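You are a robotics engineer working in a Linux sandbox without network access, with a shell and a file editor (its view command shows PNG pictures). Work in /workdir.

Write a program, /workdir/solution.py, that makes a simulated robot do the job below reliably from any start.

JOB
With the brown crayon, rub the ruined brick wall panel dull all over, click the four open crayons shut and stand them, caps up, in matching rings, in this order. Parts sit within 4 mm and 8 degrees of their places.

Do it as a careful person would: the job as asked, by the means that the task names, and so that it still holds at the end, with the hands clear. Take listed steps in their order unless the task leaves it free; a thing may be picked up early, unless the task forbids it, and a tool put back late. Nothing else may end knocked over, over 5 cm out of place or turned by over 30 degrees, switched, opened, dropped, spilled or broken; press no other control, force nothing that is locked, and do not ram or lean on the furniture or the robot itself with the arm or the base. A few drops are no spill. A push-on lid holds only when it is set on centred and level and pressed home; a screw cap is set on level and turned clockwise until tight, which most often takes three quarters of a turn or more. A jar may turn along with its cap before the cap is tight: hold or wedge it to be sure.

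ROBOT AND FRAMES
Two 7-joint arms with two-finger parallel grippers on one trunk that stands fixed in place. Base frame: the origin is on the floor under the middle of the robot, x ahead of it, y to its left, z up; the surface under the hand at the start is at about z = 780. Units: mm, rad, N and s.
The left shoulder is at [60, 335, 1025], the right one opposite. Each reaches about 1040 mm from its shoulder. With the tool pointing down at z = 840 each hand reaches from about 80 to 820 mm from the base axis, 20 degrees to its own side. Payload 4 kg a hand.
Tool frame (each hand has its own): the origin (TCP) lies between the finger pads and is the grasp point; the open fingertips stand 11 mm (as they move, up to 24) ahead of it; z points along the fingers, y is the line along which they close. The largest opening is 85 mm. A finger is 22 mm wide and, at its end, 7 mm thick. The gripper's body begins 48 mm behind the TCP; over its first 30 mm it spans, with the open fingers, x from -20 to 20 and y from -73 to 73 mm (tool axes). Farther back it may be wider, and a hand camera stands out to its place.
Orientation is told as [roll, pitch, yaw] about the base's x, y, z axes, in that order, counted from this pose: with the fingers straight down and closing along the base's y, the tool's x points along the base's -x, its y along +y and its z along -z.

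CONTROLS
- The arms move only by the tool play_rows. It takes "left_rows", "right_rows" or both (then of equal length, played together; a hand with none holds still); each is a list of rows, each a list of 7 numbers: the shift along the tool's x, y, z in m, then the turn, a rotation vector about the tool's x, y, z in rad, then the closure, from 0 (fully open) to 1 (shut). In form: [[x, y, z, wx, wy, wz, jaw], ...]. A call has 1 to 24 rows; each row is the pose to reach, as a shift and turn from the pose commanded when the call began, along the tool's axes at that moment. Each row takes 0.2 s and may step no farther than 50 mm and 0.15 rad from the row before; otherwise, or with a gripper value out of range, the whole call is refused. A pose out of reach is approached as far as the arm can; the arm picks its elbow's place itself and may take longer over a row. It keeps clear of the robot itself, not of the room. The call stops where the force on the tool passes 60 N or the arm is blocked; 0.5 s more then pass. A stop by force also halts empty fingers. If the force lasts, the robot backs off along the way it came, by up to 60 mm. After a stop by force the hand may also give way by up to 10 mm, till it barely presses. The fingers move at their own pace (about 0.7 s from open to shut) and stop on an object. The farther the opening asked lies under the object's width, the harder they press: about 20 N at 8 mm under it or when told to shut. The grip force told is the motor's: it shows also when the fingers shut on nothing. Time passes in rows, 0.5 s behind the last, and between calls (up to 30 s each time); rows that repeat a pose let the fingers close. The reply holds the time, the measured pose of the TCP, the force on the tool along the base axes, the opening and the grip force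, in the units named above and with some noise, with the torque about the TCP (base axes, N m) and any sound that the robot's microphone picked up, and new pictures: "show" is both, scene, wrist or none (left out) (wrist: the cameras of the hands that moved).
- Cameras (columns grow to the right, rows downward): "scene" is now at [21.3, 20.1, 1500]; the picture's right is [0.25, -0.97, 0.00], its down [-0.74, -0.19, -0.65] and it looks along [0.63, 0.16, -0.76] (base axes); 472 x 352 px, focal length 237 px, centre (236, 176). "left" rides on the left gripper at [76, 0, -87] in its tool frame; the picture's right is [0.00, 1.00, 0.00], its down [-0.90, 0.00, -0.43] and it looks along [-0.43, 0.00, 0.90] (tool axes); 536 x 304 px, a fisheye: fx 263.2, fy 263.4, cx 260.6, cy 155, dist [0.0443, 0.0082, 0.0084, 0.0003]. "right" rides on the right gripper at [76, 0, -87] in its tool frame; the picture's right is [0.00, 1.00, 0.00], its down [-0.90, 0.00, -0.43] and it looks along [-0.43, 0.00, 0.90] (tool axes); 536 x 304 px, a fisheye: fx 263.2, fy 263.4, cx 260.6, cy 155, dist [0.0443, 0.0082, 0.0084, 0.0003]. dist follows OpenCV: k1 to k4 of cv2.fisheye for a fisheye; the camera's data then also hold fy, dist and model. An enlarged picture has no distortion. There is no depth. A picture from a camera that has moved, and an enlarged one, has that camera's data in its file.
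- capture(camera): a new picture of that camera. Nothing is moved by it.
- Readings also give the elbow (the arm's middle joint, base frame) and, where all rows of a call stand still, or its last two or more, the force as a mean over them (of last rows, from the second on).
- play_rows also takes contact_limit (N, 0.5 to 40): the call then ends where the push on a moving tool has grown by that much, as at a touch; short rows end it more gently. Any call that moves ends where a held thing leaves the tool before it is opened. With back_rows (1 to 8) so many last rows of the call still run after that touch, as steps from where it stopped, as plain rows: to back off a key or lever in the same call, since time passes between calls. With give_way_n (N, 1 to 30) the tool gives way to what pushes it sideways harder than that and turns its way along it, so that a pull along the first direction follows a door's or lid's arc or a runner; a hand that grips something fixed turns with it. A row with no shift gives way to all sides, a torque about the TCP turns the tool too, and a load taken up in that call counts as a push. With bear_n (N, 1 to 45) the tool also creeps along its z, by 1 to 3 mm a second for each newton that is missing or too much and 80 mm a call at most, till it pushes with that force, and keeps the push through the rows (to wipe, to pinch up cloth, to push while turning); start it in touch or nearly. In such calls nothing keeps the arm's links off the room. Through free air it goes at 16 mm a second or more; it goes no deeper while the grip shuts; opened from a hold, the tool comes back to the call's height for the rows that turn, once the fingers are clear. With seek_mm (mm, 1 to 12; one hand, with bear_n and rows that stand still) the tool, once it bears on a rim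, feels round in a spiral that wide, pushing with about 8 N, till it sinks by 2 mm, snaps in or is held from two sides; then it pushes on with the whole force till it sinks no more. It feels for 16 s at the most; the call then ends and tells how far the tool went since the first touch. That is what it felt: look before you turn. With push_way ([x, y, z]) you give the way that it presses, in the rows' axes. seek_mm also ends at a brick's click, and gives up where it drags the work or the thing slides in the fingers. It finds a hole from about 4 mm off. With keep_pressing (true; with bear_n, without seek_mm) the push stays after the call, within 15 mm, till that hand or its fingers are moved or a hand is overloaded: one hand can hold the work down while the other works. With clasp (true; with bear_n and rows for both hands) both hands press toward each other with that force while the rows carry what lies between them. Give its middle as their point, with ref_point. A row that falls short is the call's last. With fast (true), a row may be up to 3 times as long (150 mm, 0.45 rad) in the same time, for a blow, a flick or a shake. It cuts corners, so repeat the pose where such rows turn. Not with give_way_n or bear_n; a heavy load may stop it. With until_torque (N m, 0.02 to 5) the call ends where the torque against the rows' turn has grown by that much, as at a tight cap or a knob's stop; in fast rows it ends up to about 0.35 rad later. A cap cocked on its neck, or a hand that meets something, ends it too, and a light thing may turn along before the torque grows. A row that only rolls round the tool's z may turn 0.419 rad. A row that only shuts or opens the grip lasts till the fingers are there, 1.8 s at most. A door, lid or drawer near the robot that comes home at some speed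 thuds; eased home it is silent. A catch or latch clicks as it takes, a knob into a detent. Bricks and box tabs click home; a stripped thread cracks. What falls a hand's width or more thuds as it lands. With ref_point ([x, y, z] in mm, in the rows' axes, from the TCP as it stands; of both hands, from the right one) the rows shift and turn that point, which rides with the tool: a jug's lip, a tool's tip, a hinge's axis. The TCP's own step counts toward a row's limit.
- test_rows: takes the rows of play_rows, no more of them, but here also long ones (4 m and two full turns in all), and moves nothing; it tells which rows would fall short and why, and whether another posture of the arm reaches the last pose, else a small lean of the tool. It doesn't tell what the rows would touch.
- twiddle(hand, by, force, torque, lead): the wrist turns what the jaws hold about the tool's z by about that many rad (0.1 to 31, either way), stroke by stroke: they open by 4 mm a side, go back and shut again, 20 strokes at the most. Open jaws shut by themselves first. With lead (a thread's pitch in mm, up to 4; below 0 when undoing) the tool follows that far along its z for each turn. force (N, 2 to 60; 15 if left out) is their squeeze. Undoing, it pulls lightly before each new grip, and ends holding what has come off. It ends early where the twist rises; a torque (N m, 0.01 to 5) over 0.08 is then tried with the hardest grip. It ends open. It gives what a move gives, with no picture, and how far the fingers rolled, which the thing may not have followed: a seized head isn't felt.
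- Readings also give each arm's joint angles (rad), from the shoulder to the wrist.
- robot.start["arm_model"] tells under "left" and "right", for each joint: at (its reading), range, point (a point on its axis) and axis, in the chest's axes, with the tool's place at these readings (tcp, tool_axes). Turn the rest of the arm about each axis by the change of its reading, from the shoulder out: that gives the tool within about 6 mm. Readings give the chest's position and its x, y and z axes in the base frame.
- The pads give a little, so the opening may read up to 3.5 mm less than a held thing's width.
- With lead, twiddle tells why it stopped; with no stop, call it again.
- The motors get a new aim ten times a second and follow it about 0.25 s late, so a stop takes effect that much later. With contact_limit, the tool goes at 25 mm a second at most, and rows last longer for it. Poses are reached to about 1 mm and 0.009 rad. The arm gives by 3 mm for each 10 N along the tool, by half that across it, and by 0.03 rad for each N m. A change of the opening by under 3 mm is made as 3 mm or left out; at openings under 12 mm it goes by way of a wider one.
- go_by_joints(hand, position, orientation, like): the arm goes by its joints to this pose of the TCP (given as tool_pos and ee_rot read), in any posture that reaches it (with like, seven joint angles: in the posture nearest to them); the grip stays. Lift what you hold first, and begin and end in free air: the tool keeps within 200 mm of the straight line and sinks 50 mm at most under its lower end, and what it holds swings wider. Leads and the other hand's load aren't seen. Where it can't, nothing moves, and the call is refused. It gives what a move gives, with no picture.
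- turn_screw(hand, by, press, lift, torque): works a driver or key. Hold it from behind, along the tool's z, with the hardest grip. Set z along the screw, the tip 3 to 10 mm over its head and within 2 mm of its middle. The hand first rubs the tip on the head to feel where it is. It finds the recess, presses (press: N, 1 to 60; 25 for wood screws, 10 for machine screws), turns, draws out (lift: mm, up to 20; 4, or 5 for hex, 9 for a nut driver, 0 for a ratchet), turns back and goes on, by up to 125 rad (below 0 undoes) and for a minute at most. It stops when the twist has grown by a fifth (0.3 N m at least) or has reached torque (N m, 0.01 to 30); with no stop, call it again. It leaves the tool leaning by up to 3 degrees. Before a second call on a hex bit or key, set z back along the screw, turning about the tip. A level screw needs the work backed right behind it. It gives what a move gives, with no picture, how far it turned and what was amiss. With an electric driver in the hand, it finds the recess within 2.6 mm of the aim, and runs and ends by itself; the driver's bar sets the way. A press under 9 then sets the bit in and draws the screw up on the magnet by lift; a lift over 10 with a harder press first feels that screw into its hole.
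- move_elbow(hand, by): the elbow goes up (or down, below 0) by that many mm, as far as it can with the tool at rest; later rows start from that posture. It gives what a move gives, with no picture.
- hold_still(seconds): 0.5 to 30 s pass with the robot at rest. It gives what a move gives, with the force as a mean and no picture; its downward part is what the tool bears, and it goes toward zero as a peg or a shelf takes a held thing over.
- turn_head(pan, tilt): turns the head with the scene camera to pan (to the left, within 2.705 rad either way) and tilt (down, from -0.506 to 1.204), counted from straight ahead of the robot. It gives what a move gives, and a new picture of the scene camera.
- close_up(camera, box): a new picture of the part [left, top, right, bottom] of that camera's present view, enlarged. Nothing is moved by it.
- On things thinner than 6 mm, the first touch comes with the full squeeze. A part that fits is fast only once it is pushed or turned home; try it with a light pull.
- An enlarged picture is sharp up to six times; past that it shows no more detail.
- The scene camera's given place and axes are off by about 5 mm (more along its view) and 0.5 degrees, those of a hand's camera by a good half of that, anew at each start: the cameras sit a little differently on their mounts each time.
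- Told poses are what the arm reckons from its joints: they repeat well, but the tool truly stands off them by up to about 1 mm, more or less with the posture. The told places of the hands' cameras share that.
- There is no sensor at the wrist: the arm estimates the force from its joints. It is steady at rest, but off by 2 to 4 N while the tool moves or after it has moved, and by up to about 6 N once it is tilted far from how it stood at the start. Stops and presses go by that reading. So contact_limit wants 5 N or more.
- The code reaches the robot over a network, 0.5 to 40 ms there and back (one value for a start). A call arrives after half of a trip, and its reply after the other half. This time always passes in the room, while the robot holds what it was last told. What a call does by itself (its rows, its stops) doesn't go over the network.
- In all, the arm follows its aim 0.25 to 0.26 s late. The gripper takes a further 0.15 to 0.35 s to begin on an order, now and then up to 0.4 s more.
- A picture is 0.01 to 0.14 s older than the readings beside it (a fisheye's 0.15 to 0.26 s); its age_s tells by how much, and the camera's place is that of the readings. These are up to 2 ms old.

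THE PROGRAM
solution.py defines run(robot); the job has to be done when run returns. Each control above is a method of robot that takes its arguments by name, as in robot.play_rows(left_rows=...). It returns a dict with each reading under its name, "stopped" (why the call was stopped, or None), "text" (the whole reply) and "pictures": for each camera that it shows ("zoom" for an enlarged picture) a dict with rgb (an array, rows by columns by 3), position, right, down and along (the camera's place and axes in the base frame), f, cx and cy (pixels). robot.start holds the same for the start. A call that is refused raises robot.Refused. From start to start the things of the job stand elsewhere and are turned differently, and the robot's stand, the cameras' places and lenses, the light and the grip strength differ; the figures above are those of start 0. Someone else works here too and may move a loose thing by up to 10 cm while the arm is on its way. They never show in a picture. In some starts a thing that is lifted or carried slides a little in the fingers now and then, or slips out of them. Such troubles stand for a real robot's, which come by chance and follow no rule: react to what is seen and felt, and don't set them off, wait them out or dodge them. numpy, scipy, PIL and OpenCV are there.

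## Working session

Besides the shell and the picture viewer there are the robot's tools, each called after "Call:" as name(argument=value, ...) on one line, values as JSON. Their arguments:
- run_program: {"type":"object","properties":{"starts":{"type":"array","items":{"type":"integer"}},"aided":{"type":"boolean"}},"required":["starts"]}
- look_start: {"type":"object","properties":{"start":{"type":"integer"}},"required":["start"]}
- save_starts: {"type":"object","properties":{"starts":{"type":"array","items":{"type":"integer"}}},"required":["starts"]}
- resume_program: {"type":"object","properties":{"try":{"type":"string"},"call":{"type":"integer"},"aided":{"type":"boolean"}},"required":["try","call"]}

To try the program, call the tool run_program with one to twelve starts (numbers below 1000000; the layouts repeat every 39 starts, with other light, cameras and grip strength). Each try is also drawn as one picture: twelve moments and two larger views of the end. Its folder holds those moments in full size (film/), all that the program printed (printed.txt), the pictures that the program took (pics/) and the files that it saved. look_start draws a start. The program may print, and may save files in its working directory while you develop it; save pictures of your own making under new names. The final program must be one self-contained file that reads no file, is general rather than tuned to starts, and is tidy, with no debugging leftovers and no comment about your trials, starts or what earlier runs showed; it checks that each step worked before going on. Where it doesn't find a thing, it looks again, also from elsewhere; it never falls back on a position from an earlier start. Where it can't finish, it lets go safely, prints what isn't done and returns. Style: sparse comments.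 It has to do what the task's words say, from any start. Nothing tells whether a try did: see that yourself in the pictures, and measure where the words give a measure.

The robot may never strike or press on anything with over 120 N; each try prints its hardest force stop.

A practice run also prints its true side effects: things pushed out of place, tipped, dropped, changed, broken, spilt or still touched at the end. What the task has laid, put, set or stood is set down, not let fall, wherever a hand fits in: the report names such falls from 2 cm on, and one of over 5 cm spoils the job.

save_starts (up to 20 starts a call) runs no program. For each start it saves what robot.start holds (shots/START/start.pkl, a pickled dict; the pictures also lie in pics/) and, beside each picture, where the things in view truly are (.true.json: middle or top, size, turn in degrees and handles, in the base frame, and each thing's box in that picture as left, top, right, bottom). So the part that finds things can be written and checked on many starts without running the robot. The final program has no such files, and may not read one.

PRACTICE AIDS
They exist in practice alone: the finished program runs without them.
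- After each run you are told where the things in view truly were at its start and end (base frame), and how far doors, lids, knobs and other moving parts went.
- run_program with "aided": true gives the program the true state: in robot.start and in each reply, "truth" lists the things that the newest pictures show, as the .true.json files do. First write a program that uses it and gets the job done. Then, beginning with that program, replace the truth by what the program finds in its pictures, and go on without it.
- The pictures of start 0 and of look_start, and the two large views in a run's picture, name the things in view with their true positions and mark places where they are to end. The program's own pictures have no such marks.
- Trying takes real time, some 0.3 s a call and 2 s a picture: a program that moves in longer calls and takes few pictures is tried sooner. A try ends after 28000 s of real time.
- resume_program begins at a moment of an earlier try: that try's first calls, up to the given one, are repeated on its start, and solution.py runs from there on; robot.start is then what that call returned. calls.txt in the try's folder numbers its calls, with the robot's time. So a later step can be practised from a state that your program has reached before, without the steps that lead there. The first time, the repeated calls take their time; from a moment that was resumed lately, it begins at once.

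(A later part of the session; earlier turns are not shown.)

Call:
run_program(starts=[0,2,5,8,17,20,23,33], aided=true)

```text
start 0: the program ran to its end; ended at 35 s after 32 calls; force stops 0; side effects: none; picture: runs/015_start0/film.png
truly, at the start (base frame, mm): brown crayon middle [530.0, -4.0, 794.0], turned -128.0 degrees; ruined brick wall panel middle [664.0, 55.0, 790.0], turned -104.0 degrees; crayon stand middle [660.0, 295.0, 810.0], turned -90.0 degrees; red crayon middle [555.0, 265.0, 794.0], turned 0.0 degrees; green crayon middle [500.0, 265.0, 794.0], turned 0.0 degrees; yellow crayon middle [775.0, -70.0, 794.0], turned 0.0 degrees; red crayon cap middle [630.0, 190.0, 794.0], turned 90.0 degrees; brown crayon cap middle [630.0, -90.0, 806.0], turned -90.0 degrees; green crayon cap middle [515.0, 140.0, 794.0], turned 90.0 degrees; yellow crayon cap middle [700.0, -60.0, 794.0], turned 90.0 degrees; brown crayon twist knob middle [497.0, -44.0, 794.0], turned to 1260.0 degrees (shut 0.0, open 1260.0); wet paste panel middle [520.0, -225.0, 782.0], turned -96.0 degrees; green crayon stick middle [500.0, 226.0, 794.0], slid to 14.0 (shut 0.0, open 28.0); green crayon twist knob middle [500.0, 317.0, 794.0], turned to 630.0 degrees (shut 0.0, open 1260.0); red crayon stick middle [555.0, 226.0, 794.0], slid to 14.0 (shut 0.0, open 28.0); red crayon twist knob middle [555.0, 317.0, 794.0], turned to 630.0 degrees (shut 0.0, open 1260.0)
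truly, at the end (base frame, mm): brown crayon middle [530.0, -4.0, 794.0], turned -128.0 degrees; ruined brick wall panel middle [664.0, 55.0, 790.0], turned -104.0 degrees; crayon stand middle [660.0, 295.0, 810.0], turned -90.0 degrees; red crayon middle [555.0, 265.0, 794.0], turned 0.0 degrees; green crayon middle [500.0, 265.0, 794.0], turned 0.0 degrees; yellow crayon middle [775.0, -70.0, 794.0], turned 0.0 degrees; red crayon cap middle [630.0, 190.0, 794.0], turned 90.0 degrees; brown crayon cap middle [630.0, -90.0, 806.0], turned -90.0 degrees; green crayon cap middle [515.0, 140.0, 794.0], turned 90.0 degrees; yellow crayon cap middle [700.0, -60.0, 794.0], turned 90.0 degrees; green crayon twist knob middle [500.0, 317.0, 794.0], turned to 630.0 degrees (shut 0.0, open 1260.0); glazed brick panel middle [525.0, 430.0, 782.0], turned -85.0 degrees; heat tool switch middle [596.0, -441.0, 840.0], slid to 0.0 (shut 0.0, open 14.0); red crayon twist knob middle [555.0, 317.0, 794.0], turned to 630.0 degrees (shut 0.0, open 1260.0); heat tool middle [599.0, -424.0, 807.0], turned -102.0 degrees; green crayon stick middle [500.0, 226.0, 794.0], slid to 14.0 (shut 0.0, open 28.0)
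truly, parts that move: brown crayon twist knob turns from 0 (shut) to 1260 (open) degrees: 1260 at the start, 1260 to 1260 on the way, 1260 at the end; green crayon stick slides from 0 (shut) to 28 (open) mm: 14 at the start, 14 to 14 on the way, 14 at the end; green crayon twist knob turns from 0 (shut) to 1260 (open) degrees: 630 at the start, 630 to 630 on the way, 630 at the end; red crayon stick slides from 0 (shut) to 28 (open) mm: 14 at the start, 14 to 14 on the way, 14 at the end; red crayon twist knob turns from 0 (shut) to 1260 (open) degrees: 630 at the start, 630 to 630 on the way, 630 at the end; brown crayon stick slides from 0 (shut) to 28 (open) mm: 28 at the start, 28 to 28 on the way, 28 at the end; yellow crayon twist knob turns from 0 (shut) to 1260 (open) degrees: 630 at the start, 630 to 630 on the way, 630 at the end; yellow crayon stick slides from 0 (shut) to 28 (open) mm: 14 at the start, 14 to 14 on the way, 14 at the end

start 2: the program ran to its end; ended at 32 s after 32 calls; force stops 0; side effects: none; picture: runs/015_start2/film.png
truly, at the start (base frame, mm): brown crayon middle [579.0, -204.0, 794.0], turned -128.0 degrees; ruined brick wall panel middle [713.0, -145.0, 790.0], turned -104.0 degrees; crayon stand middle [710.0, 95.0, 810.0], turned -90.0 degrees; red crayon middle [605.0, 65.0, 794.0], turned 0.0 degrees; green crayon middle [550.0, 65.0, 794.0], turned 0.0 degrees; yellow crayon middle [825.0, -270.0, 794.0], turned 0.0 degrees; red crayon cap middle [680.0, -10.0, 794.0], turned 90.0 degrees; brown crayon cap middle [680.0, -290.0, 806.0], turned -90.0 degrees; green crayon cap middle [565.0, -60.0, 794.0], turned 90.0 degrees; yellow crayon cap middle [750.0, -260.0, 794.0], turned 90.0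 degrees; green crayon twist knob middle [550.0, 117.0, 794.0], turned to 630.0 degrees (shut 0.0, open 1260.0); brown crayon twist knob middle [547.0, -244.0, 794.0], turned to 1260.0 degrees (shut 0.0, open 1260.0); green crayon stick middle [550.0, 26.0, 794.0], slid to 14.0 (shut 0.0, open 28.0); red crayon twist knob middle [605.0, 117.0, 794.0], turned to 630.0 degrees (shut 0.0, open 1260.0); red crayon stick middle [605.0, 26.0, 794.0], slid to 14.0 (shut 0.0, open 28.0); wet paste panel middle [570.0, -425.0, 782.0], turned -96.0 degrees
truly, at the end (base frame, mm): brown crayon middle [579.0, -204.0, 794.0], turned -128.0 degrees; ruined brick wall panel middle [713.0, -145.0, 790.0], turned -104.0 degrees; crayon stand middle [710.0, 95.0, 810.0], turned -90.0 degrees; red crayon middle [605.0, 65.0, 794.0], turned 0.0 degrees; green crayon middle [550.0, 65.0, 794.0], turned 0.0 degrees; yellow crayon middle [825.0, -270.0, 794.0], turned 0.0 degrees; red crayon cap middle [680.0, -10.0, 794.0], turned 90.0 degrees; brown crayon cap middle [680.0, -290.0, 806.0], turned -90.0 degrees; green crayon cap middle [565.0, -60.0, 794.0], turned 90.0 degrees; yellow crayon cap middle [750.0, -260.0, 794.0], turned 90.0 degrees; blank grey board middle [565.0, 380.0, 781.0], turned -93.0 degrees; wet paste panel middle [570.0, -425.0, 782.0], turned -96.0 degrees; brown crayon twist knob middle [547.0, -244.0, 794.0], turned to 1260.0 degrees (shut 0.0, open 1260.0); paste spreader middle [575.0, 500.0, 784.0], turned -12.0 degrees; glazed brick panel middle [575.0, 230.0, 782.0], turned -85.0 degrees; blank grey board middle [655.0, 385.0, 781.0], turned -86.0 degrees
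truly, parts that move: green crayon twist knob turns from 0 (shut) to 1260 (open) degrees: 630 at the start, 630 to 630 on the way, 630 at the end; brown crayon twist knob turns from 0 (shut) to 1260 (open) degrees: 1260 at the start, 1260 to 1260 on the way, 1260 at the end; green crayon stick slides from 0 (shut) to 28 (open) mm: 14 at the start, 14 to 14 on the way, 14 at the end; red crayon twist knob turns from 0 (shut) to 1260 (open) degrees: 630 at the start, 630 to 630 on the way, 630 at the end; red crayon stick slides from 0 (shut) to 28 (open) mm: 14 at the start, 14 to 14 on the way, 14 at the end; brown crayon stick slides from 0 (shut) to 28 (open) mm: 28 at the start, 28 to 28 on the way, 28 at the end; yellow crayon twist knob turns from 0 (shut) to 1260 (open) degrees: 630 at the start, 630 to 630 on the way, 630 at the end; yellow crayon stick slides from 0 (shut) to 28 (open) mm: 14 at the start, 14 to 14 on the way, 14 at the end

start 5: the program ran to its end; ended at 31 s after 32 calls; force stops 0; side effects: none; picture: runs/015_start5/film.png
truly, at the start (base frame, mm): brown crayon middle [579.0, -154.0, 794.0], turned -128.0 degrees; ruined brick wall panel middle [713.0, -95.0, 790.0], turned -104.0 degrees; crayon stand middle [710.0, 145.0, 810.0], turned -90.0 degrees; red crayon middle [605.0, 115.0, 794.0], turned 0.0 degrees; green crayon middle [550.0, 115.0, 794.0], turned 0.0 degrees; yellow crayon middle [825.0, -220.0, 794.0], turned 0.0 degrees; red crayon cap middle [680.0, 40.0, 794.0], turned 90.0 degrees; brown crayon cap middle [680.0, -240.0, 806.0], turned -90.0 degrees; green crayon cap middle [565.0, -10.0, 794.0], turned 90.0 degrees; yellow crayon cap middle [750.0, -210.0, 794.0], turned 90.0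 degrees; brown crayon twist knob middle [547.0, -194.0, 794.0], turned to 1260.0 degrees (shut 0.0, open 1260.0); wet paste panel middle [570.0, -375.0, 782.0], turned -96.0 degrees; green crayon stick middle [550.0, 76.0, 794.0], slid to 14.0 (shut 0.0, open 28.0); brown crayon stick middle [613.0, -112.0, 794.0], slid to 28.0 (shut 0.0, open 28.0); green crayon twist knob middle [550.0, 167.0, 794.0], turned to 630.0 degrees (shut 0.0, open 1260.0); red crayon stick middle [605.0, 76.0, 794.0], slid to 14.0 (shut 0.0, open 28.0)
truly, at the end (base frame, mm): brown crayon middle [579.0, -154.0, 794.0], turned -128.0 degrees; ruined brick wall panel middle [713.0, -95.0, 790.0], turned -104.0 degrees; crayon stand middle [710.0, 145.0, 810.0], turned -90.0 degrees; red crayon middle [605.0, 115.0, 794.0], turned 0.0 degrees; green crayon middle [550.0, 115.0, 794.0], turned 0.0 degrees; yellow crayon middle [825.0, -220.0, 794.0], turned 0.0 degrees; red crayon cap middle [680.0, 40.0, 794.0], turned 90.0 degrees; brown crayon cap middle [680.0, -240.0, 806.0], turned -90.0 degrees; green crayon cap middle [565.0, -10.0, 794.0], turned 90.0 degrees; yellow crayon cap middle [750.0, -210.0, 794.0], turned 90.0 degrees; blank grey board middle [565.0, 430.0, 781.0], turned -93.0 degrees; wet paste panel middle [570.0, -375.0, 782.0], turned -96.0 degrees; glazed brick panel middle [575.0, 280.0, 782.0], turned -85.0 degrees; paste spreader middle [575.0, 550.0, 784.0], turned -12.0 degrees; brown crayon twist knob middle [547.0, -194.0, 794.0], turned to 1260.0 degrees (shut 0.0, open 1260.0); blank grey board middle [655.0, 435.0, 781.0], turned -86.0 degrees
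truly, parts that move: brown crayon twist knob turns from 0 (shut) to 1260 (open) degrees: 1260 at the start, 1260 to 1260 on the way, 1260 at the end; green crayon stick slides from 0 (shut) to 28 (open) mm: 14 at the start, 14 to 14 on the way, 14 at the end; brown crayon stick slides from 0 (shut) to 28 (open) mm: 28 at the start, 28 to 28 on the way, 28 at the end; green crayon twist knob turns from 0 (shut) to 1260 (open) degrees: 630 at the start, 630 to 630 on the way, 630 at the end; red crayon stick slides from 0 (shut) to 28 (open) mm: 14 at the start, 14 to 14 on the way, 14 at the end; red crayon twist knob turns from 0 (shut) to 1260 (open) degrees: 630 at the start, 630 to 630 on the way, 630 at the end; yellow crayon twist knob turns from 0 (shut) to 1260 (open) degrees: 630 at the start, 630 to 630 on the way, 630 at the end; yellow crayon stick slides from 0 (shut) to 28 (open) mm: 14 at the start, 14 to 14 on the way, 14 at the end

start 8: the program ran to its end; ended at 31 s after 32 calls; force stops 0; side effects: none; picture: runs/015_start8/film.png
truly, at the start (base frame, mm): brown crayon middle [530.0, -4.0, 794.0], turned -128.0 degrees; ruined brick wall panel middle [664.0, 55.0, 790.0], turned -104.0 degrees; crayon stand middle [660.0, 295.0, 810.0], turned -90.0 degrees; red crayon middle [555.0, 265.0, 794.0], turned 0.0 degrees; green crayon middle [500.0, 265.0, 794.0], turned 0.0 degrees; yellow crayon middle [775.0, -70.0, 794.0], turned 0.0 degrees; red crayon cap middle [630.0, 190.0, 794.0], turned 90.0 degrees; brown crayon cap middle [630.0, -90.0, 806.0], turned -90.0 degrees; green crayon cap middle [515.0, 140.0, 794.0], turned 90.0 degrees; yellow crayon cap middle [700.0, -60.0, 794.0], turned 90.0 degrees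; green crayon stick middle [500.0, 226.0, 794.0], slid to 14.0 (shut 0.0, open 28.0); green crayon twist knob middle [500.0, 317.0, 794.0], turned to 630.0 degrees (shut 0.0, open 1260.0); red crayon stick middle [555.0, 226.0, 794.0], slid to 14.0 (shut 0.0, open 28.0); red crayon twist knob middle [555.0, 317.0, 794.0], turned to 630.0 degrees (shut 0.0, open 1260.0); brown crayon stick middle [563.0, 38.0, 794.0], slid to 28.0 (shut 0.0, open 28.0); heat tool switch middle [596.0, -441.0, 840.0], slid to 0.0 (shut 0.0, open 14.0)
truly, at the end (base frame, mm): brown crayon middle [530.0, -4.0, 794.0], turned -128.0 degrees; ruined brick wall panel middle [664.0, 55.0, 790.0], turned -104.0 degrees; crayon stand middle [660.0, 295.0, 810.0], turned -90.0 degrees; red crayon middle [555.0, 265.0, 794.0], turned 0.0 degrees; green crayon middle [500.0, 265.0, 794.0], turned 0.0 degrees; yellow crayon middle [775.0, -70.0, 794.0], turned 0.0 degrees; red crayon cap middle [630.0, 190.0, 794.0], turned 90.0 degrees; brown crayon cap middle [630.0, -90.0, 806.0], turned -90.0 degrees; green crayon cap middle [515.0, 140.0, 794.0], turned 90.0 degrees; yellow crayon cap middle [700.0, -60.0, 794.0], turned 90.0 degrees; green crayon twist knob middle [500.0, 317.0, 794.0], turned to 630.0 degrees (shut 0.0, open 1260.0); glazed brick panel middle [525.0, 430.0, 782.0], turned -85.0 degrees; heat tool switch middle [596.0, -441.0, 840.0], slid to 0.0 (shut 0.0, open 14.0); red crayon twist knob middle [555.0, 317.0, 794.0], turned to 630.0 degrees (shut 0.0, open 1260.0); heat tool middle [599.0, -424.0, 807.0], turned -102.0 degrees; green crayon stick middle [500.0, 226.0, 794.0], slid to 14.0 (shut 0.0, open 28.0)
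truly, parts that move: green crayon stick slides from 0 (shut) to 28 (open) mm: 14 at the start, 14 to 14 on the way, 14 at the end; green crayon twist knob turns from 0 (shut) to 1260 (open) degrees: 630 at the start, 630 to 630 on the way, 630 at the end; red crayon stick slides from 0 (shut) to 28 (open) mm: 14 at the start, 14 to 14 on the way, 14 at the end; red crayon twist knob turns from 0 (shut) to 1260 (open) degrees: 630 at the start, 630 to 630 on the way, 630 at the end; brown crayon stick slides from 0 (shut) to 28 (open) mm: 28 at the start, 28 to 28 on the way, 28 at the end; heat tool switch slides from 0 (shut) to 14 (open) mm: 0 at the start, 0 to 0 on the way, 0 at the end; brown crayon twist knob turns from 0 (shut) to 1260 (open) degrees: 1260 at the start, 1260 to 1260 on the way, 1260 at the end; yellow crayon twist knob turns from 0 (shut) to 1260 (open) degrees: 630 at the start, 630 to 630 on the way, 630 at the end

start 17: the program ran to its end; ended at 32 s after 32 calls; force stops 0; side effects: none; picture: runs/015_start17/film.png
truly, at the start (base frame, mm): brown crayon middle [529.0, -204.0, 794.0], turned -128.0 degrees; ruined brick wall panel middle [663.0, -145.0, 790.0], turned -104.0 degrees; crayon stand middle [660.0, 95.0, 810.0], turned -90.0 degrees; red crayon middle [555.0, 65.0, 794.0], turned 0.0 degrees; green crayon middle [500.0, 65.0, 794.0], turned 0.0 degrees; yellow crayon middle [775.0, -270.0, 794.0], turned 0.0 degrees; red crayon cap middle [630.0, -10.0, 794.0], turned 90.0 degrees; brown crayon cap middle [630.0, -290.0, 806.0], turned -90.0 degrees; green crayon cap middle [515.0, -60.0, 794.0], turned 90.0 degrees; yellow crayon cap middle [700.0, -260.0, 794.0], turned 90.0 degrees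; green crayon stick middle [500.0, 26.0, 794.0], slid to 14.0 (shut 0.0, open 28.0); green crayon twist knob middle [500.0, 117.0, 794.0], turned to 630.0 degrees (shut 0.0, open 1260.0); red crayon stick middle [555.0, 26.0, 794.0], slid to 14.0 (shut 0.0, open 28.0); brown crayon twist knob middle [497.0, -244.0, 794.0], turned to 1260.0 degrees (shut 0.0, open 1260.0); red crayon twist knob middle [555.0, 117.0, 794.0], turned to 630.0 degrees (shut 0.0, open 1260.0); wet paste panel middle [520.0, -425.0, 782.0], turned -96.0 degrees
truly, at the end (base frame, mm): brown crayon middle [529.0, -204.0, 794.0], turned -128.0 degrees; ruined brick wall panel middle [663.0, -145.0, 790.0], turned -104.0 degrees; crayon stand middle [660.0, 95.0, 810.0], turned -90.0 degrees; red crayon middle [555.0, 65.0, 794.0], turned 0.0 degrees; green crayon middle [500.0, 65.0, 794.0], turned 0.0 degrees; yellow crayon middle [775.0, -270.0, 794.0], turned 0.0 degrees; red crayon cap middle [630.0, -10.0, 794.0], turned 90.0 degrees; brown crayon cap middle [630.0, -290.0, 806.0], turned -90.0 degrees; green crayon cap middle [515.0, -60.0, 794.0], turned 90.0 degrees; yellow crayon cap middle [700.0, -260.0, 794.0], turned 90.0 degrees; blank grey board middle [515.0, 380.0, 781.0], turned -93.0 degrees; wet paste panel middle [520.0, -425.0, 782.0], turned -96.0 degrees; paste spreader middle [525.0, 500.0, 784.0], turned -12.0 degrees; brown crayon twist knob middle [497.0, -244.0, 794.0], turned to 1260.0 degrees (shut 0.0, open 1260.0); blank grey board middle [605.0, 385.0, 781.0], turned -86.0 degrees; glazed brick panel middle [525.0, 230.0, 782.0], turned -85.0 degrees
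truly, parts that move: green crayon stick slides from 0 (shut) to 28 (open) mm: 14 at the start, 14 to 14 on the way, 14 at the end; green crayon twist knob turns from 0 (shut) to 1260 (open) degrees: 630 at the start, 630 to 630 on the way, 630 at the end; red crayon stick slides from 0 (shut) to 28 (open) mm: 14 at the start, 14 to 14 on the way, 14 at the end; brown crayon twist knob turns from 0 (shut) to 1260 (open) degrees: 1260 at the start, 1260 to 1260 on the way, 1260 at the end; red crayon twist knob turns from 0 (shut) to 1260 (open) degrees: 630 at the start, 630 to 630 on the way, 630 at the end; brown crayon stick slides from 0 (shut) to 28 (open) mm: 28 at the start, 28 to 28 on the way, 28 at the end; press crank turns from -10 (shut) to 739 (open) degrees: 0 at the start, 0 to 0 on the way, 0 at the end; yellow crayon twist knob turns from 0 (shut) to 1260 (open) degrees: 630 at the start, 630 to 630 on the way, 630 at the end

start 20: the program ran to its end; ended at 31 s after 32 calls; force stops 0; side effects: none; picture: runs/015_start20/film.png
truly, at the start (base frame, mm): brown crayon middle [529.0, -104.0, 794.0], turned -128.0 degrees; ruined brick wall panel middle [664.0, -45.0, 790.0], turned -104.0 degrees; crayon stand middle [660.0, 195.0, 810.0], turned -90.0 degrees; red crayon middle [555.0, 165.0, 794.0], turned 0.0 degrees; green crayon middle [500.0, 165.0, 794.0], turned 0.0 degrees; yellow crayon middle [775.0, -170.0, 794.0], turned 0.0 degrees; red crayon cap middle [630.0, 90.0, 794.0], turned 90.0 degrees; brown crayon cap middle [630.0, -190.0, 806.0], turned -90.0 degrees; green crayon cap middle [515.0, 40.0, 794.0], turned 90.0 degrees; yellow crayon cap middle [700.0, -160.0, 794.0], turned 90.0 degrees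; brown crayon twist knob middle [497.0, -144.0, 794.0], turned to 1260.0 degrees (shut 0.0, open 1260.0); wet paste panel middle [520.0, -325.0, 782.0], turned -96.0 degrees; brown crayon stick middle [563.0, -62.0, 794.0], slid to 28.0 (shut 0.0, open 28.0); green crayon stick middle [500.0, 126.0, 794.0], slid to 14.0 (shut 0.0, open 28.0); red crayon stick middle [555.0, 126.0, 794.0], slid to 14.0 (shut 0.0, open 28.0); green crayon twist knob middle [500.0, 217.0, 794.0], turned to 630.0 degrees (shut 0.0, open 1260.0)
truly, at the end (base frame, mm): brown crayon middle [529.0, -104.0, 794.0], turned -128.0 degrees; ruined brick wall panel middle [664.0, -45.0, 790.0], turned -104.0 degrees; crayon stand middle [660.0, 195.0, 810.0], turned -90.0 degrees; red crayon middle [555.0, 165.0, 794.0], turned 0.0 degrees; green crayon middle [500.0, 165.0, 794.0], turned 0.0 degrees; yellow crayon middle [775.0, -170.0, 794.0], turned 0.0 degrees; red crayon cap middle [630.0, 90.0, 794.0], turned 90.0 degrees; brown crayon cap middle [630.0, -190.0, 806.0], turned -90.0 degrees; green crayon cap middle [515.0, 40.0, 794.0], turned 90.0 degrees; yellow crayon cap middle [700.0, -160.0, 794.0], turned 90.0 degrees; blank grey board middle [515.0, 480.0, 781.0], turned -93.0 degrees; glazed brick panel middle [525.0, 330.0, 782.0], turned -85.0 degrees; wet paste panel middle [520.0, -325.0, 782.0], turned -96.0 degrees; heat tool switch middle [595.0, -541.0, 840.0], slid to 0.0 (shut 0.0, open 14.0); green crayon twist knob middle [500.0, 217.0, 794.0], turned to 630.0 degrees (shut 0.0, open 1260.0); heat tool middle [599.0, -524.0, 807.0], turned -102.0 degrees
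truly, parts that move: brown crayon twist knob turns from 0 (shut) to 1260 (open) degrees: 1260 at the start, 1260 to 1260 on the way, 1260 at the end; brown crayon stick slides from 0 (shut) to 28 (open) mm: 28 at the start, 28 to 28 on the way, 28 at the end; green crayon stick slides from 0 (shut) to 28 (open) mm: 14 at the start, 14 to 14 on the way, 14 at the end; red crayon stick slides from 0 (shut) to 28 (open) mm: 14 at the start, 14 to 14 on the way, 14 at the end; green crayon twist knob turns from 0 (shut) to 1260 (open) degrees: 630 at the start, 630 to 630 on the way, 630 at the end; red crayon twist knob turns from 0 (shut) to 1260 (open) degrees: 630 at the start, 630 to 630 on the way, 630 at the end; yellow crayon twist knob turns from 0 (shut) to 1260 (open) degrees: 630 at the start, 630 to 630 on the way, 630 at the end; yellow crayon stick slides from 0 (shut) to 28 (open) mm: 14 at the start, 14 to 14 on the way, 14 at the end

start 23: the program ran to its end; ended at 31 s after 32 calls; force stops 0; side effects: none; picture: runs/015_start23/film.png
truly, at the start (base frame, mm): brown crayon middle [579.0, -104.0, 794.0], turned -128.0 degrees; ruined brick wall panel middle [714.0, -45.0, 790.0], turned -104.0 degrees; crayon stand middle [710.0, 195.0, 810.0], turned -90.0 degrees; red crayon middle [605.0, 165.0, 794.0], turned 0.0 degrees; green crayon middle [550.0, 165.0, 794.0], turned 0.0 degrees; yellow crayon middle [825.0, -170.0, 794.0], turned 0.0 degrees; red crayon cap middle [680.0, 90.0, 794.0], turned 90.0 degrees; brown crayon cap middle [680.0, -190.0, 806.0], turned -90.0 degrees; green crayon cap middle [565.0, 40.0, 794.0], turned 90.0 degrees; yellow crayon cap middle [750.0, -160.0, 794.0], turned 90.0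 degrees; brown crayon twist knob middle [547.0, -144.0, 794.0], turned to 1260.0 degrees (shut 0.0, open 1260.0); green crayon stick middle [550.0, 126.0, 794.0], slid to 14.0 (shut 0.0, open 28.0); green crayon twist knob middle [550.0, 217.0, 794.0], turned to 630.0 degrees (shut 0.0, open 1260.0); red crayon stick middle [605.0, 126.0, 794.0], slid to 14.0 (shut 0.0, open 28.0); brown crayon stick middle [613.0, -62.0, 794.0], slid to 28.0 (shut 0.0, open 28.0); wet paste panel middle [570.0, -325.0, 782.0], turned -96.0 degrees
truly, at the end (base frame, mm): brown crayon middle [579.0, -104.0, 794.0], turned -128.0 degrees; ruined brick wall panel middle [714.0, -45.0, 790.0], turned -104.0 degrees; crayon stand middle [710.0, 195.0, 810.0], turned -90.0 degrees; red crayon middle [605.0, 165.0, 794.0], turned 0.0 degrees; green crayon middle [550.0, 165.0, 794.0], turned 0.0 degrees; yellow crayon middle [825.0, -170.0, 794.0], turned 0.0 degrees; red crayon cap middle [680.0, 90.0, 794.0], turned 90.0 degrees; brown crayon cap middle [680.0, -190.0, 806.0], turned -90.0 degrees; green crayon cap middle [565.0, 40.0, 794.0], turned 90.0 degrees; yellow crayon cap middle [750.0, -160.0, 794.0], turned 90.0 degrees; wet paste panel middle [570.0, -325.0, 782.0], turned -96.0 degrees; blank grey board middle [565.0, 480.0, 781.0], turned -93.0 degrees; glazed brick panel middle [575.0, 330.0, 782.0], turned -85.0 degrees; green crayon twist knob middle [550.0, 217.0, 794.0], turned to 630.0 degrees (shut 0.0, open 1260.0); heat tool switch middle [645.0, -541.0, 840.0], slid to 0.0 (shut 0.0, open 14.0); heat tool middle [649.0, -524.0, 807.0], turned -102.0 degrees
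truly, parts that move: brown crayon twist knob turns from 0 (shut) to 1260 (open) degrees: 1260 at the start, 1260 to 1260 on the way, 1260 at the end; green crayon stick slides from 0 (shut) to 28 (open) mm: 14 at the start, 14 to 14 on the way, 14 at the end; green crayon twist knob turns from 0 (shut) to 1260 (open) degrees: 630 at the start, 630 to 630 on the way, 630 at the end; red crayon stick slides from 0 (shut) to 28 (open) mm: 14 at the start, 14 to 14 on the way, 14 at the end; brown crayon stick slides from 0 (shut) to 28 (open) mm: 28 at the start, 28 to 28 on the way, 28 at the end; red crayon twist knob turns from 0 (shut) to 1260 (open) degrees: 630 at the start, 630 to 630 on the way, 630 at the end; yellow crayon twist knob turns from 0 (shut) to 1260 (open) degrees: 630 at the start, 630 to 630 on the way, 630 at the end; yellow crayon stick slides from 0 (shut) to 28 (open) mm: 14 at the start, 14 to 14 on the way, 14 at the end

start 33: the program ran to its end; ended at 33 s after 32 calls; force stops 0; side effects: none; picture: runs/015_start33/film.png
truly, at the start (base frame, mm): brown crayon middle [529.0, -104.0, 794.0], turned -128.0 degrees; ruined brick wall panel middle [664.0, -45.0, 790.0], turned -104.0 degrees; crayon stand middle [660.0, 195.0, 810.0], turned -90.0 degrees; red crayon middle [555.0, 165.0, 794.0], turned 0.0 degrees; green crayon middle [500.0, 165.0, 794.0], turned 0.0 degrees; yellow crayon middle [775.0, -170.0, 794.0], turned 0.0 degrees; red crayon cap middle [630.0, 90.0, 794.0], turned 90.0 degrees; brown crayon cap middle [630.0, -190.0, 806.0], turned -90.0 degrees; green crayon cap middle [515.0, 40.0, 794.0], turned 90.0 degrees; yellow crayon cap middle [700.0, -160.0, 794.0], turned 90.0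 degrees; green crayon twist knob middle [500.0, 217.0, 794.0], turned to 630.0 degrees (shut 0.0, open 1260.0); green crayon stick middle [500.0, 126.0, 794.0], slid to 14.0 (shut 0.0, open 28.0); red crayon twist knob middle [555.0, 217.0, 794.0], turned to 630.0 degrees (shut 0.0, open 1260.0); red crayon stick middle [555.0, 126.0, 794.0], slid to 14.0 (shut 0.0, open 28.0); brown crayon twist knob middle [497.0, -144.0, 794.0], turned to 1260.0 degrees (shut 0.0, open 1260.0); glazed brick panel middle [525.0, 330.0, 782.0], turned -85.0 degrees
truly, at the end (base frame, mm): brown crayon middle [529.0, -104.0, 794.0], turned -128.0 degrees; ruined brick wall panel middle [664.0, -45.0, 790.0], turned -104.0 degrees; crayon stand middle [660.0, 195.0, 810.0], turned -90.0 degrees; red crayon middle [555.0, 165.0, 794.0], turned 0.0 degrees; green crayon middle [500.0, 165.0, 794.0], turned 0.0 degrees; yellow crayon middle [775.0, -170.0, 794.0], turned 0.0 degrees; red crayon cap middle [630.0, 90.0, 794.0], turned 90.0 degrees; brown crayon cap middle [630.0, -190.0, 806.0], turned -90.0 degrees; green crayon cap middle [515.0, 40.0, 794.0], turned 90.0 degrees; yellow crayon cap middle [700.0, -160.0, 794.0], turned 90.0 degrees; wet paste panel middle [520.0, -325.0, 782.0], turned -96.0 degrees; blank grey board middle [515.0, 480.0, 781.0], turned -93.0 degrees; glazed brick panel middle [525.0, 330.0, 782.0], turned -85.0 degrees; heat tool switch middle [595.0, -541.0, 840.0], slid to 0.0 (shut 0.0, open 14.0); green crayon twist knob middle [500.0, 217.0, 794.0], turned to 630.0 degrees (shut 0.0, open 1260.0); heat tool middle [599.0, -524.0, 807.0], turned -102.0 degrees
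truly, parts that move: green crayon twist knob turns from 0 (shut) to 1260 (open) degrees: 630 at the start, 630 to 630 on the way, 630 at the end; green crayon stick slides from 0 (shut) to 28 (open) mm: 14 at the start, 14 to 14 on the way, 14 at the end; red crayon twist knob turns from 0 (shut) to 1260 (open) degrees: 630 at the start, 630 to 630 on the way, 630 at the end; red crayon stick slides from 0 (shut) to 28 (open) mm: 14 at the start, 14 to 14 on the way, 14 at the end; brown crayon twist knob turns from 0 (shut) to 1260 (open) degrees: 1260 at the start, 1260 to 1260 on the way, 1260 at the end; brown crayon stick slides from 0 (shut) to 28 (open) mm: 28 at the start, 28 to 28 on the way, 28 at the end; yellow crayon twist knob turns from 0 (shut) to 1260 (open) degrees: 630 at the start, 630 to 630 on the way, 630 at the end; yellow crayon stick slides from 0 (shut) to 28 (open) mm: 14 at the start, 14 to 14 on the way, 14 at the end
```

```bash
cd /workdir; ls runs/*/data.pkl runs/*/*/data.pkl 2>/dev/null
```

```text
runs/015_start0/data.pkl
runs/015_start17/data.pkl
runs/015_start2/data.pkl
runs/015_start20/data.pkl
runs/015_start23/data.pkl
runs/015_start33/data.pkl
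runs/015_start5/data.pkl
runs/015_start8/data.pkl
```

```bash
cd /workdir && ls && ls dev tools view | head -100 && cat dev/base.py && cat dev/dbg.py && cat dev/d1.py
```

```text
dev
pics
runs
shots
solution.py
start0
tools
view
dev:
base.py
d1.py
dbg.py
e1.py
e2.py
e3.py
e4.py
e5.py
e6.py
e7.py
e8.py

tools:
kin.py
mont.py
pdiff.py
rel.py
t1.py
t2.py
truth.py
util.py

view:
m.png
m2.png
s0_left.png
s0_right.png
s0_scene.png
s3_left.png
s3_right.png
s3_scene.png
import math
import numpy as np
import cv2
from scipy.spatial.transform import Rotation as Rot

R0 = np.diag([-1.0, 1.0, -1.0])
UP = np.array([0.0, 0.0, 1.0])


def unit(v):
    v = np.asarray(v, float)
    return v / np.linalg.norm(v)


def from_rpy(rpy):
    return Rot.from_euler('xyz', rpy).as_matrix() @ R0


def to_rpy(R):
    return Rot.from_matrix(R @ R0).as_euler('xyz')


def rotv(v):
    return Rot.from_rotvec(v).as_matrix()


def down(yaw):
    return from_rpy([0, 0, yaw])


class Bot:
    def __init__(self, robot):
        self.r = robot
        self.last = robot.start
        self.jaw = {h: (0.0 if robot.start[h + '_finger_gap'] > 80 else 1.0) for h in ('left', 'right')}

    def take(self, res):
        if 'left_tool_pos' in res:
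            self.last = res
        return res

    def pos(self, h):
        return np.array(self.last[h + '_tool_pos'], float)

    def rot(self, h):
        return from_rpy(self.last[h + '_ee_rot'])

    def force(self, h):
        return np.array(self.last[h + '_ft_force'], float)

    def gap(self, h):
        return self.last[h + '_finger_gap']

    def joints(self, h):
        return np.array(self.last[h + '_joint angles'], float)

    def rows(self, h, poses, jaw=None):
        p0, r0 = self.pos(h), self.rot(h)
        j = self.jaw[h] if jaw is None else jaw
        return [[*(r0.T @ (p - p0) / 1000), *Rot.from_matrix(r0.T @ R).as_rotvec(), j] for p, R in poses]

    def line(self, p0, r0, p1, r1, step=40, turn=0.13):
        w = Rot.from_matrix(r0.T @ r1).as_rotvec()
        n = max(1, math.ceil(np.linalg.norm(p1 - p0) / step), math.ceil(np.linalg.norm(w) / turn))
        return [(p0 + (p1 - p0) * k / n, r0 @ rotv(w * k / n)) for k in range(1, n + 1)]

    def move(self, h, p=None, R=None, jaw=None, step=40, turn=0.13, **kw):
        p = self.pos(h) if p is None else np.array(p, float)
        R = self.rot(h) if R is None else R
        if jaw is not None:
            self.jaw[h] = jaw
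        path = self.line(self.pos(h), self.rot(h), p, R, step, turn)
        while path:
            part, path = path[:22], path[22:]
            res = self.take(self.r.play_rows(**{h + '_rows': self.rows(h, part)}, **kw))
            if res['stopped']:
                break
        return res

    def grip(self, h, jaw, n=1):
        self.jaw[h] = jaw
        return self.take(self.r.play_rows(**{h + '_rows': [[0, 0, 0, 0, 0, 0, jaw]] * n}))


def project(pic, P):
    d = np.asarray(P, float) - pic['position']
    x, y, z = d @ pic['right'], d @ pic['down'], d @ pic['along']
    if pic.get('model') == 'fisheye':
        r = np.hypot(x, y)
        t = np.arctan2(r, z)
        k = pic['dist']
        s = t * (1 + k[0] * t**2 + k[1] * t**4 + k[2] * t**6 + k[3] * t**8) / np.maximum(r, 1e-9)
        return np.stack([pic['cx'] + pic['f'] * x * s, pic['cy'] + pic['fy'] * y * s], -1)
    return np.stack([pic['cx'] + pic['f'] * x / z, pic['cy'] + pic.get('fy', pic['f']) * y / z], -1)

def brief(b, h, tag=''):
    r = b.last
    snd = [l[:150] for l in r['text'].split('\n') if not any(l.startswith(k) for k in ('left_', 'right_', 'chest', 'head', 'clock', 'left joints', 'right joints'))]
    print(f"{tag} t={r['clock']} {h} p={r[h+'_tool_pos']} rpy={r[h+'_ee_rot']} F={r[h+'_ft_force']} M={r[h+'_moment']} gap={r[h+'_finger_gap']} g={r[h+'_gripper_force']} {snd}")

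def truth(res, *names):
    T = {t['name']: t for t in res.get('truth', [])}
    for n in names:
        if n in T:
            print('   TRUE', n, {k: v for k, v in T[n].items() if k in ('centre', 'yaw', 'tilt', 'now', 'axis', 'foot_top_z')})
    return T

def campic(b, h):
    p, R = b.pos(h), b.rot(h)
    return dict(position=p + R @ [76, 0, -87], right=R @ [0, 1, 0], down=R @ [-0.9025, 0, -0.4307], along=R @ [-0.4307, 0, 0.9025],
                f=263.2, fy=263.4, cx=260.6, cy=155.0, dist=[0.0443, 0.0082, 0.0084, 0.0003], model='fisheye')

def zoom(b, h, P, half):
    pic = campic(b, h) if h != 'scene' else b.r.start['pictures']['scene']
    u, v = project(pic, P)
    W, H = (536, 304) if h != 'scene' else (472, 352)
    return b.r.close_up(camera=h, box=[max(0, int(u-half)), max(0, int(v-half)), min(W, int(u+half)), min(H, int(v+half))])

def frame(x, z):
    z = unit(z); x = unit(x - z * (np.dot(x, z)))
    return np.column_stack([x, np.cross(z, x), z])
import pickle
X, Y = np.eye(3)[:2]
def run(robot):
    b = Bot(robot)
    T = {t['name']: t for t in robot.start['truth']}
    D = []
    def keep(tag, h, res):
        for t in res.get('truth', []): T[t['name']] = t
        pic = list(res['pictures'].values())[0]
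        D.append(dict(tag=tag, hand=h, pic=pic, truth=res.get('truth', []), pos=np.array(res[h + '_tool_pos'] if h + '_tool_pos' in res else b.pos(h)), rpy=res.get(h + '_ee_rot', b.last[h + '_ee_rot']), gap=b.gap(h)))
    for h, sg in (('left', 1), ('right', -1)):
        b.move(h, [330, sg * 60, 900], down(sg * math.pi / 2))
        keep('fingers', h, robot.capture(camera=h))
        keep('fingers_zoom', h, robot.close_up(camera=h, box=[125, 100, 400, 304]))
        b.move(h, [560, sg * 60, 1080], down(0))
        keep('survey', h, robot.capture(camera=h))
        keep('survey_zoom', h, robot.close_up(camera=h, box=[110, 0, 414, 304]))
        names = ['brown crayon', 'brown crayon cap', 'yellow crayon cap', 'yellow crayon'] if sg < 0 else ['green crayon', 'green crayon cap', 'red crayon cap', 'ruined brick wall panel', 'crayon stand']
        for n in names:
            if n not in T: continue
            c = np.array(T[n]['centre'])
            p = c + [0, 0, 110]
            S = np.array([60, sg * 335, 0]); d = (p - S)[:2]; L = np.linalg.norm(d)
            if L > 690: p[:2] -= d / L * (L - 690)
            b.move(h, p, down(sg * 0.3))
            keep(n, h, zoom(b, h, c, 50 if 'cap' in n else 120 if 'panel' in n else 100))
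        b.move(h, [400, sg * 400, 1000], down(sg * 0.8))
    pickle.dump(D, open('data.pkl', 'wb'))
```

```bash
cd /workdir && cat tools/truth.py tools/util.py tools/mont.py tools/kin.py && ls runs && ls runs/015_start0 runs/015_start0/pics
```

```text
import json,sys
def load(s):
    T={}
    for c in ['scene','right','left']:
        d=json.load(open(f'/workdir/shots/{s}/pics/000_{c}.true.json'))
        for t in d['things']: T.setdefault(t['name'],t)
    return T
if __name__=='__main__':
  for s in range(int(sys.argv[1]),int(sys.argv[2])):
    T=load(s)
    print('== start',s)
    for n in sorted(T):
        t=T[n]
        if 'size' in t: print(f"  {n:26s}",t['centre'],t['size'],t['yaw'],t['tilt'],t['foot_top_z'])
        else: print(f"  {n:26s}",t['centre'],t.get('axis'),t.get('now'),t.get('shut_open'))
import json,cv2,numpy as np,sys
sys.path.insert(0,'/workdir/dev')
def loadpic(f):
    d=json.load(open(f[:-4]+'.json'))
    d={k:(np.array(v) if isinstance(v,list) else v) for k,v in d.items()}
    d['rgb']=cv2.imread(f)[:,:,::-1].copy()
    return d
def save(f,rgb): cv2.imwrite(f,np.clip(rgb,0,255).astype(np.uint8)[:,:,::-1])
import sys,cv2,numpy as np
out=sys.argv[1]; cols=int(sys.argv[2]); sc=float(sys.argv[3]); fs=sys.argv[4:]
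ims=[cv2.imread(f) for f in fs]
ims=[cv2.resize(i,None,fx=sc,fy=sc,interpolation=cv2.INTER_CUBIC if sc>1 else cv2.INTER_AREA) for i in ims]
H=max(i.shape[0] for i in ims);W=max(i.shape[1] for i in ims)
rows=(len(ims)+cols-1)//cols
M=np.zeros((H*rows,W*cols,3),np.uint8)
for k,i in enumerate(ims):
    y,x=k//cols*H,k%cols*W
    M[y:y+i.shape[0],x:x+i.shape[1]]=i
    cv2.putText(M,fs[k].split('/')[-1][:-4],(x+3,y+14),0,0.45,(0,255,255),1)
cv2.imwrite(out,M)
from util import *
from base import *
import pickle
from scipy.optimize import least_squares
ST=pickle.load(open('/workdir/shots/0/start.pkl','rb'))
class Arm:
    def __init__(s,h,st=ST):
        m=st['arm_model'][h]; s.h=h
        s.q0=np.array(m['at']); s.lim=np.array(m['range']); s.pt=np.array(m['point'])+st['chest position']; s.ax=np.array([unit(a) for a in m['axis']])
        s.tcp=np.array(m['tcp'])+st['chest position']; s.R=np.array(m['tool_axes']).T
        u,_,vt=np.linalg.svd(s.R); s.R=u@vt
    def fk(s,q):
        R=np.eye(3);t=np.zeros(3);P=[];A=[]
        for i in range(7):
            p=R@s.pt[i]+t;a=R@s.ax[i];P.append(p);A.append(a)
            Q=rotv(a*(q[i]-s.q0[i])); R=Q@R; t=Q@(t-p)+p
        return R@s.tcp+t,R@s.R,np.array(P),np.array(A)
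    def track(s,q,p,R):
        p0,R0_,_,_=s.fk(q)
        w=Rot.from_matrix(R0_.T@R).as_rotvec()
        n=max(2,int(np.linalg.norm(p-p0)/30),int(np.linalg.norm(w)/.1))
        for k in list(range(1,n+1))+[n]*8:
            pt=p0+(p-p0)*k/n; Rt=R0_@rotv(w*k/n)
            for _ in range(2):
                pc,Rc,P,A=s.fk(q)
                e=np.r_[(pt-pc)/300,Rot.from_matrix(Rt@Rc.T).as_rotvec()]
                J=np.vstack([np.cross(A,pc-P).T/300,A.T])
                Ji=J.T@np.linalg.inv(J@J.T+1e-3*np.eye(6))
                q=q+Ji@e
                q[3]=max(q[3],0.05)
        pc,Rc,P,A=s.fk(q)
        return q,np.linalg.norm(pc-p),P[3]
def frame(x, z):
    z = unit(z); x = unit(x - z * (np.dot(x, z)))
    return np.column_stack([x, np.cross(z, x), z])
if __name__=='__main__':
    np.set_printoptions(precision=2,suppress=True,linewidth=150)
    X,Y=np.eye(3)[:2]
    for h,sg in (('left',1),('right',-1)):
        a=Arm(h)
        for deg in (0,45,90,135,180):
            d=np.array([np.cos(np.radians(-sg*deg)),np.sin(np.radians(-sg*deg)),0])
            for roll in (-45,0,45):
              n=np.cross(UP,d)*sg
              q,_,_=a.track(a.q0,np.array([400,sg*100,950.]),down(sg*1.5))
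              q,_,_=a.track(q,np.array([400,0,870.])-40*d,frame(d,-UP))
              q,e,el=a.track(q,np.array([400,0,870.])-40*d,frame(d,-UP*np.cos(np.radians(roll))-n*np.sin(np.radians(roll))))
              print(h,'x-dir',d[:2],'roll',roll,q,round(e,1),el.round())
003_start1
004_start0
005_start0
006_start0
007_start0
008_start0
009_start1
010_start1
011_start3
012_start3
013_start3
014_start3
015_start0
015_start17
015_start2
015_start20
015_start23
015_start33
015_start5
015_start8
runs/015_start0:
calls.txt
data.pkl
film
film.png
pics
printed.txt
solution.py

runs/015_start0/pics:
000_left.json
000_left.png
000_right.json
000_right.png
000_scene.json
000_scene.png
002_left.json
002_left.png
003_zoom.json
003_zoom.png
006_left.json
006_left.png
007_zoom.json
007_zoom.png
009_zoom.json
009_zoom.png
011_zoom.json
011_zoom.png
014_zoom.json
014_zoom.png
016_zoom.json
016_zoom.png
018_zoom.json
018_zoom.png
022_right.json
022_right.png
023_zoom.json
023_zoom.png
026_right.json
026_right.png
027_zoom.json
027_zoom.png
029_zoom.json
029_zoom.png
031_zoom.json
031_zoom.png
033_zoom.json
033_zoom.png
035_zoom.json
035_zoom.png
```

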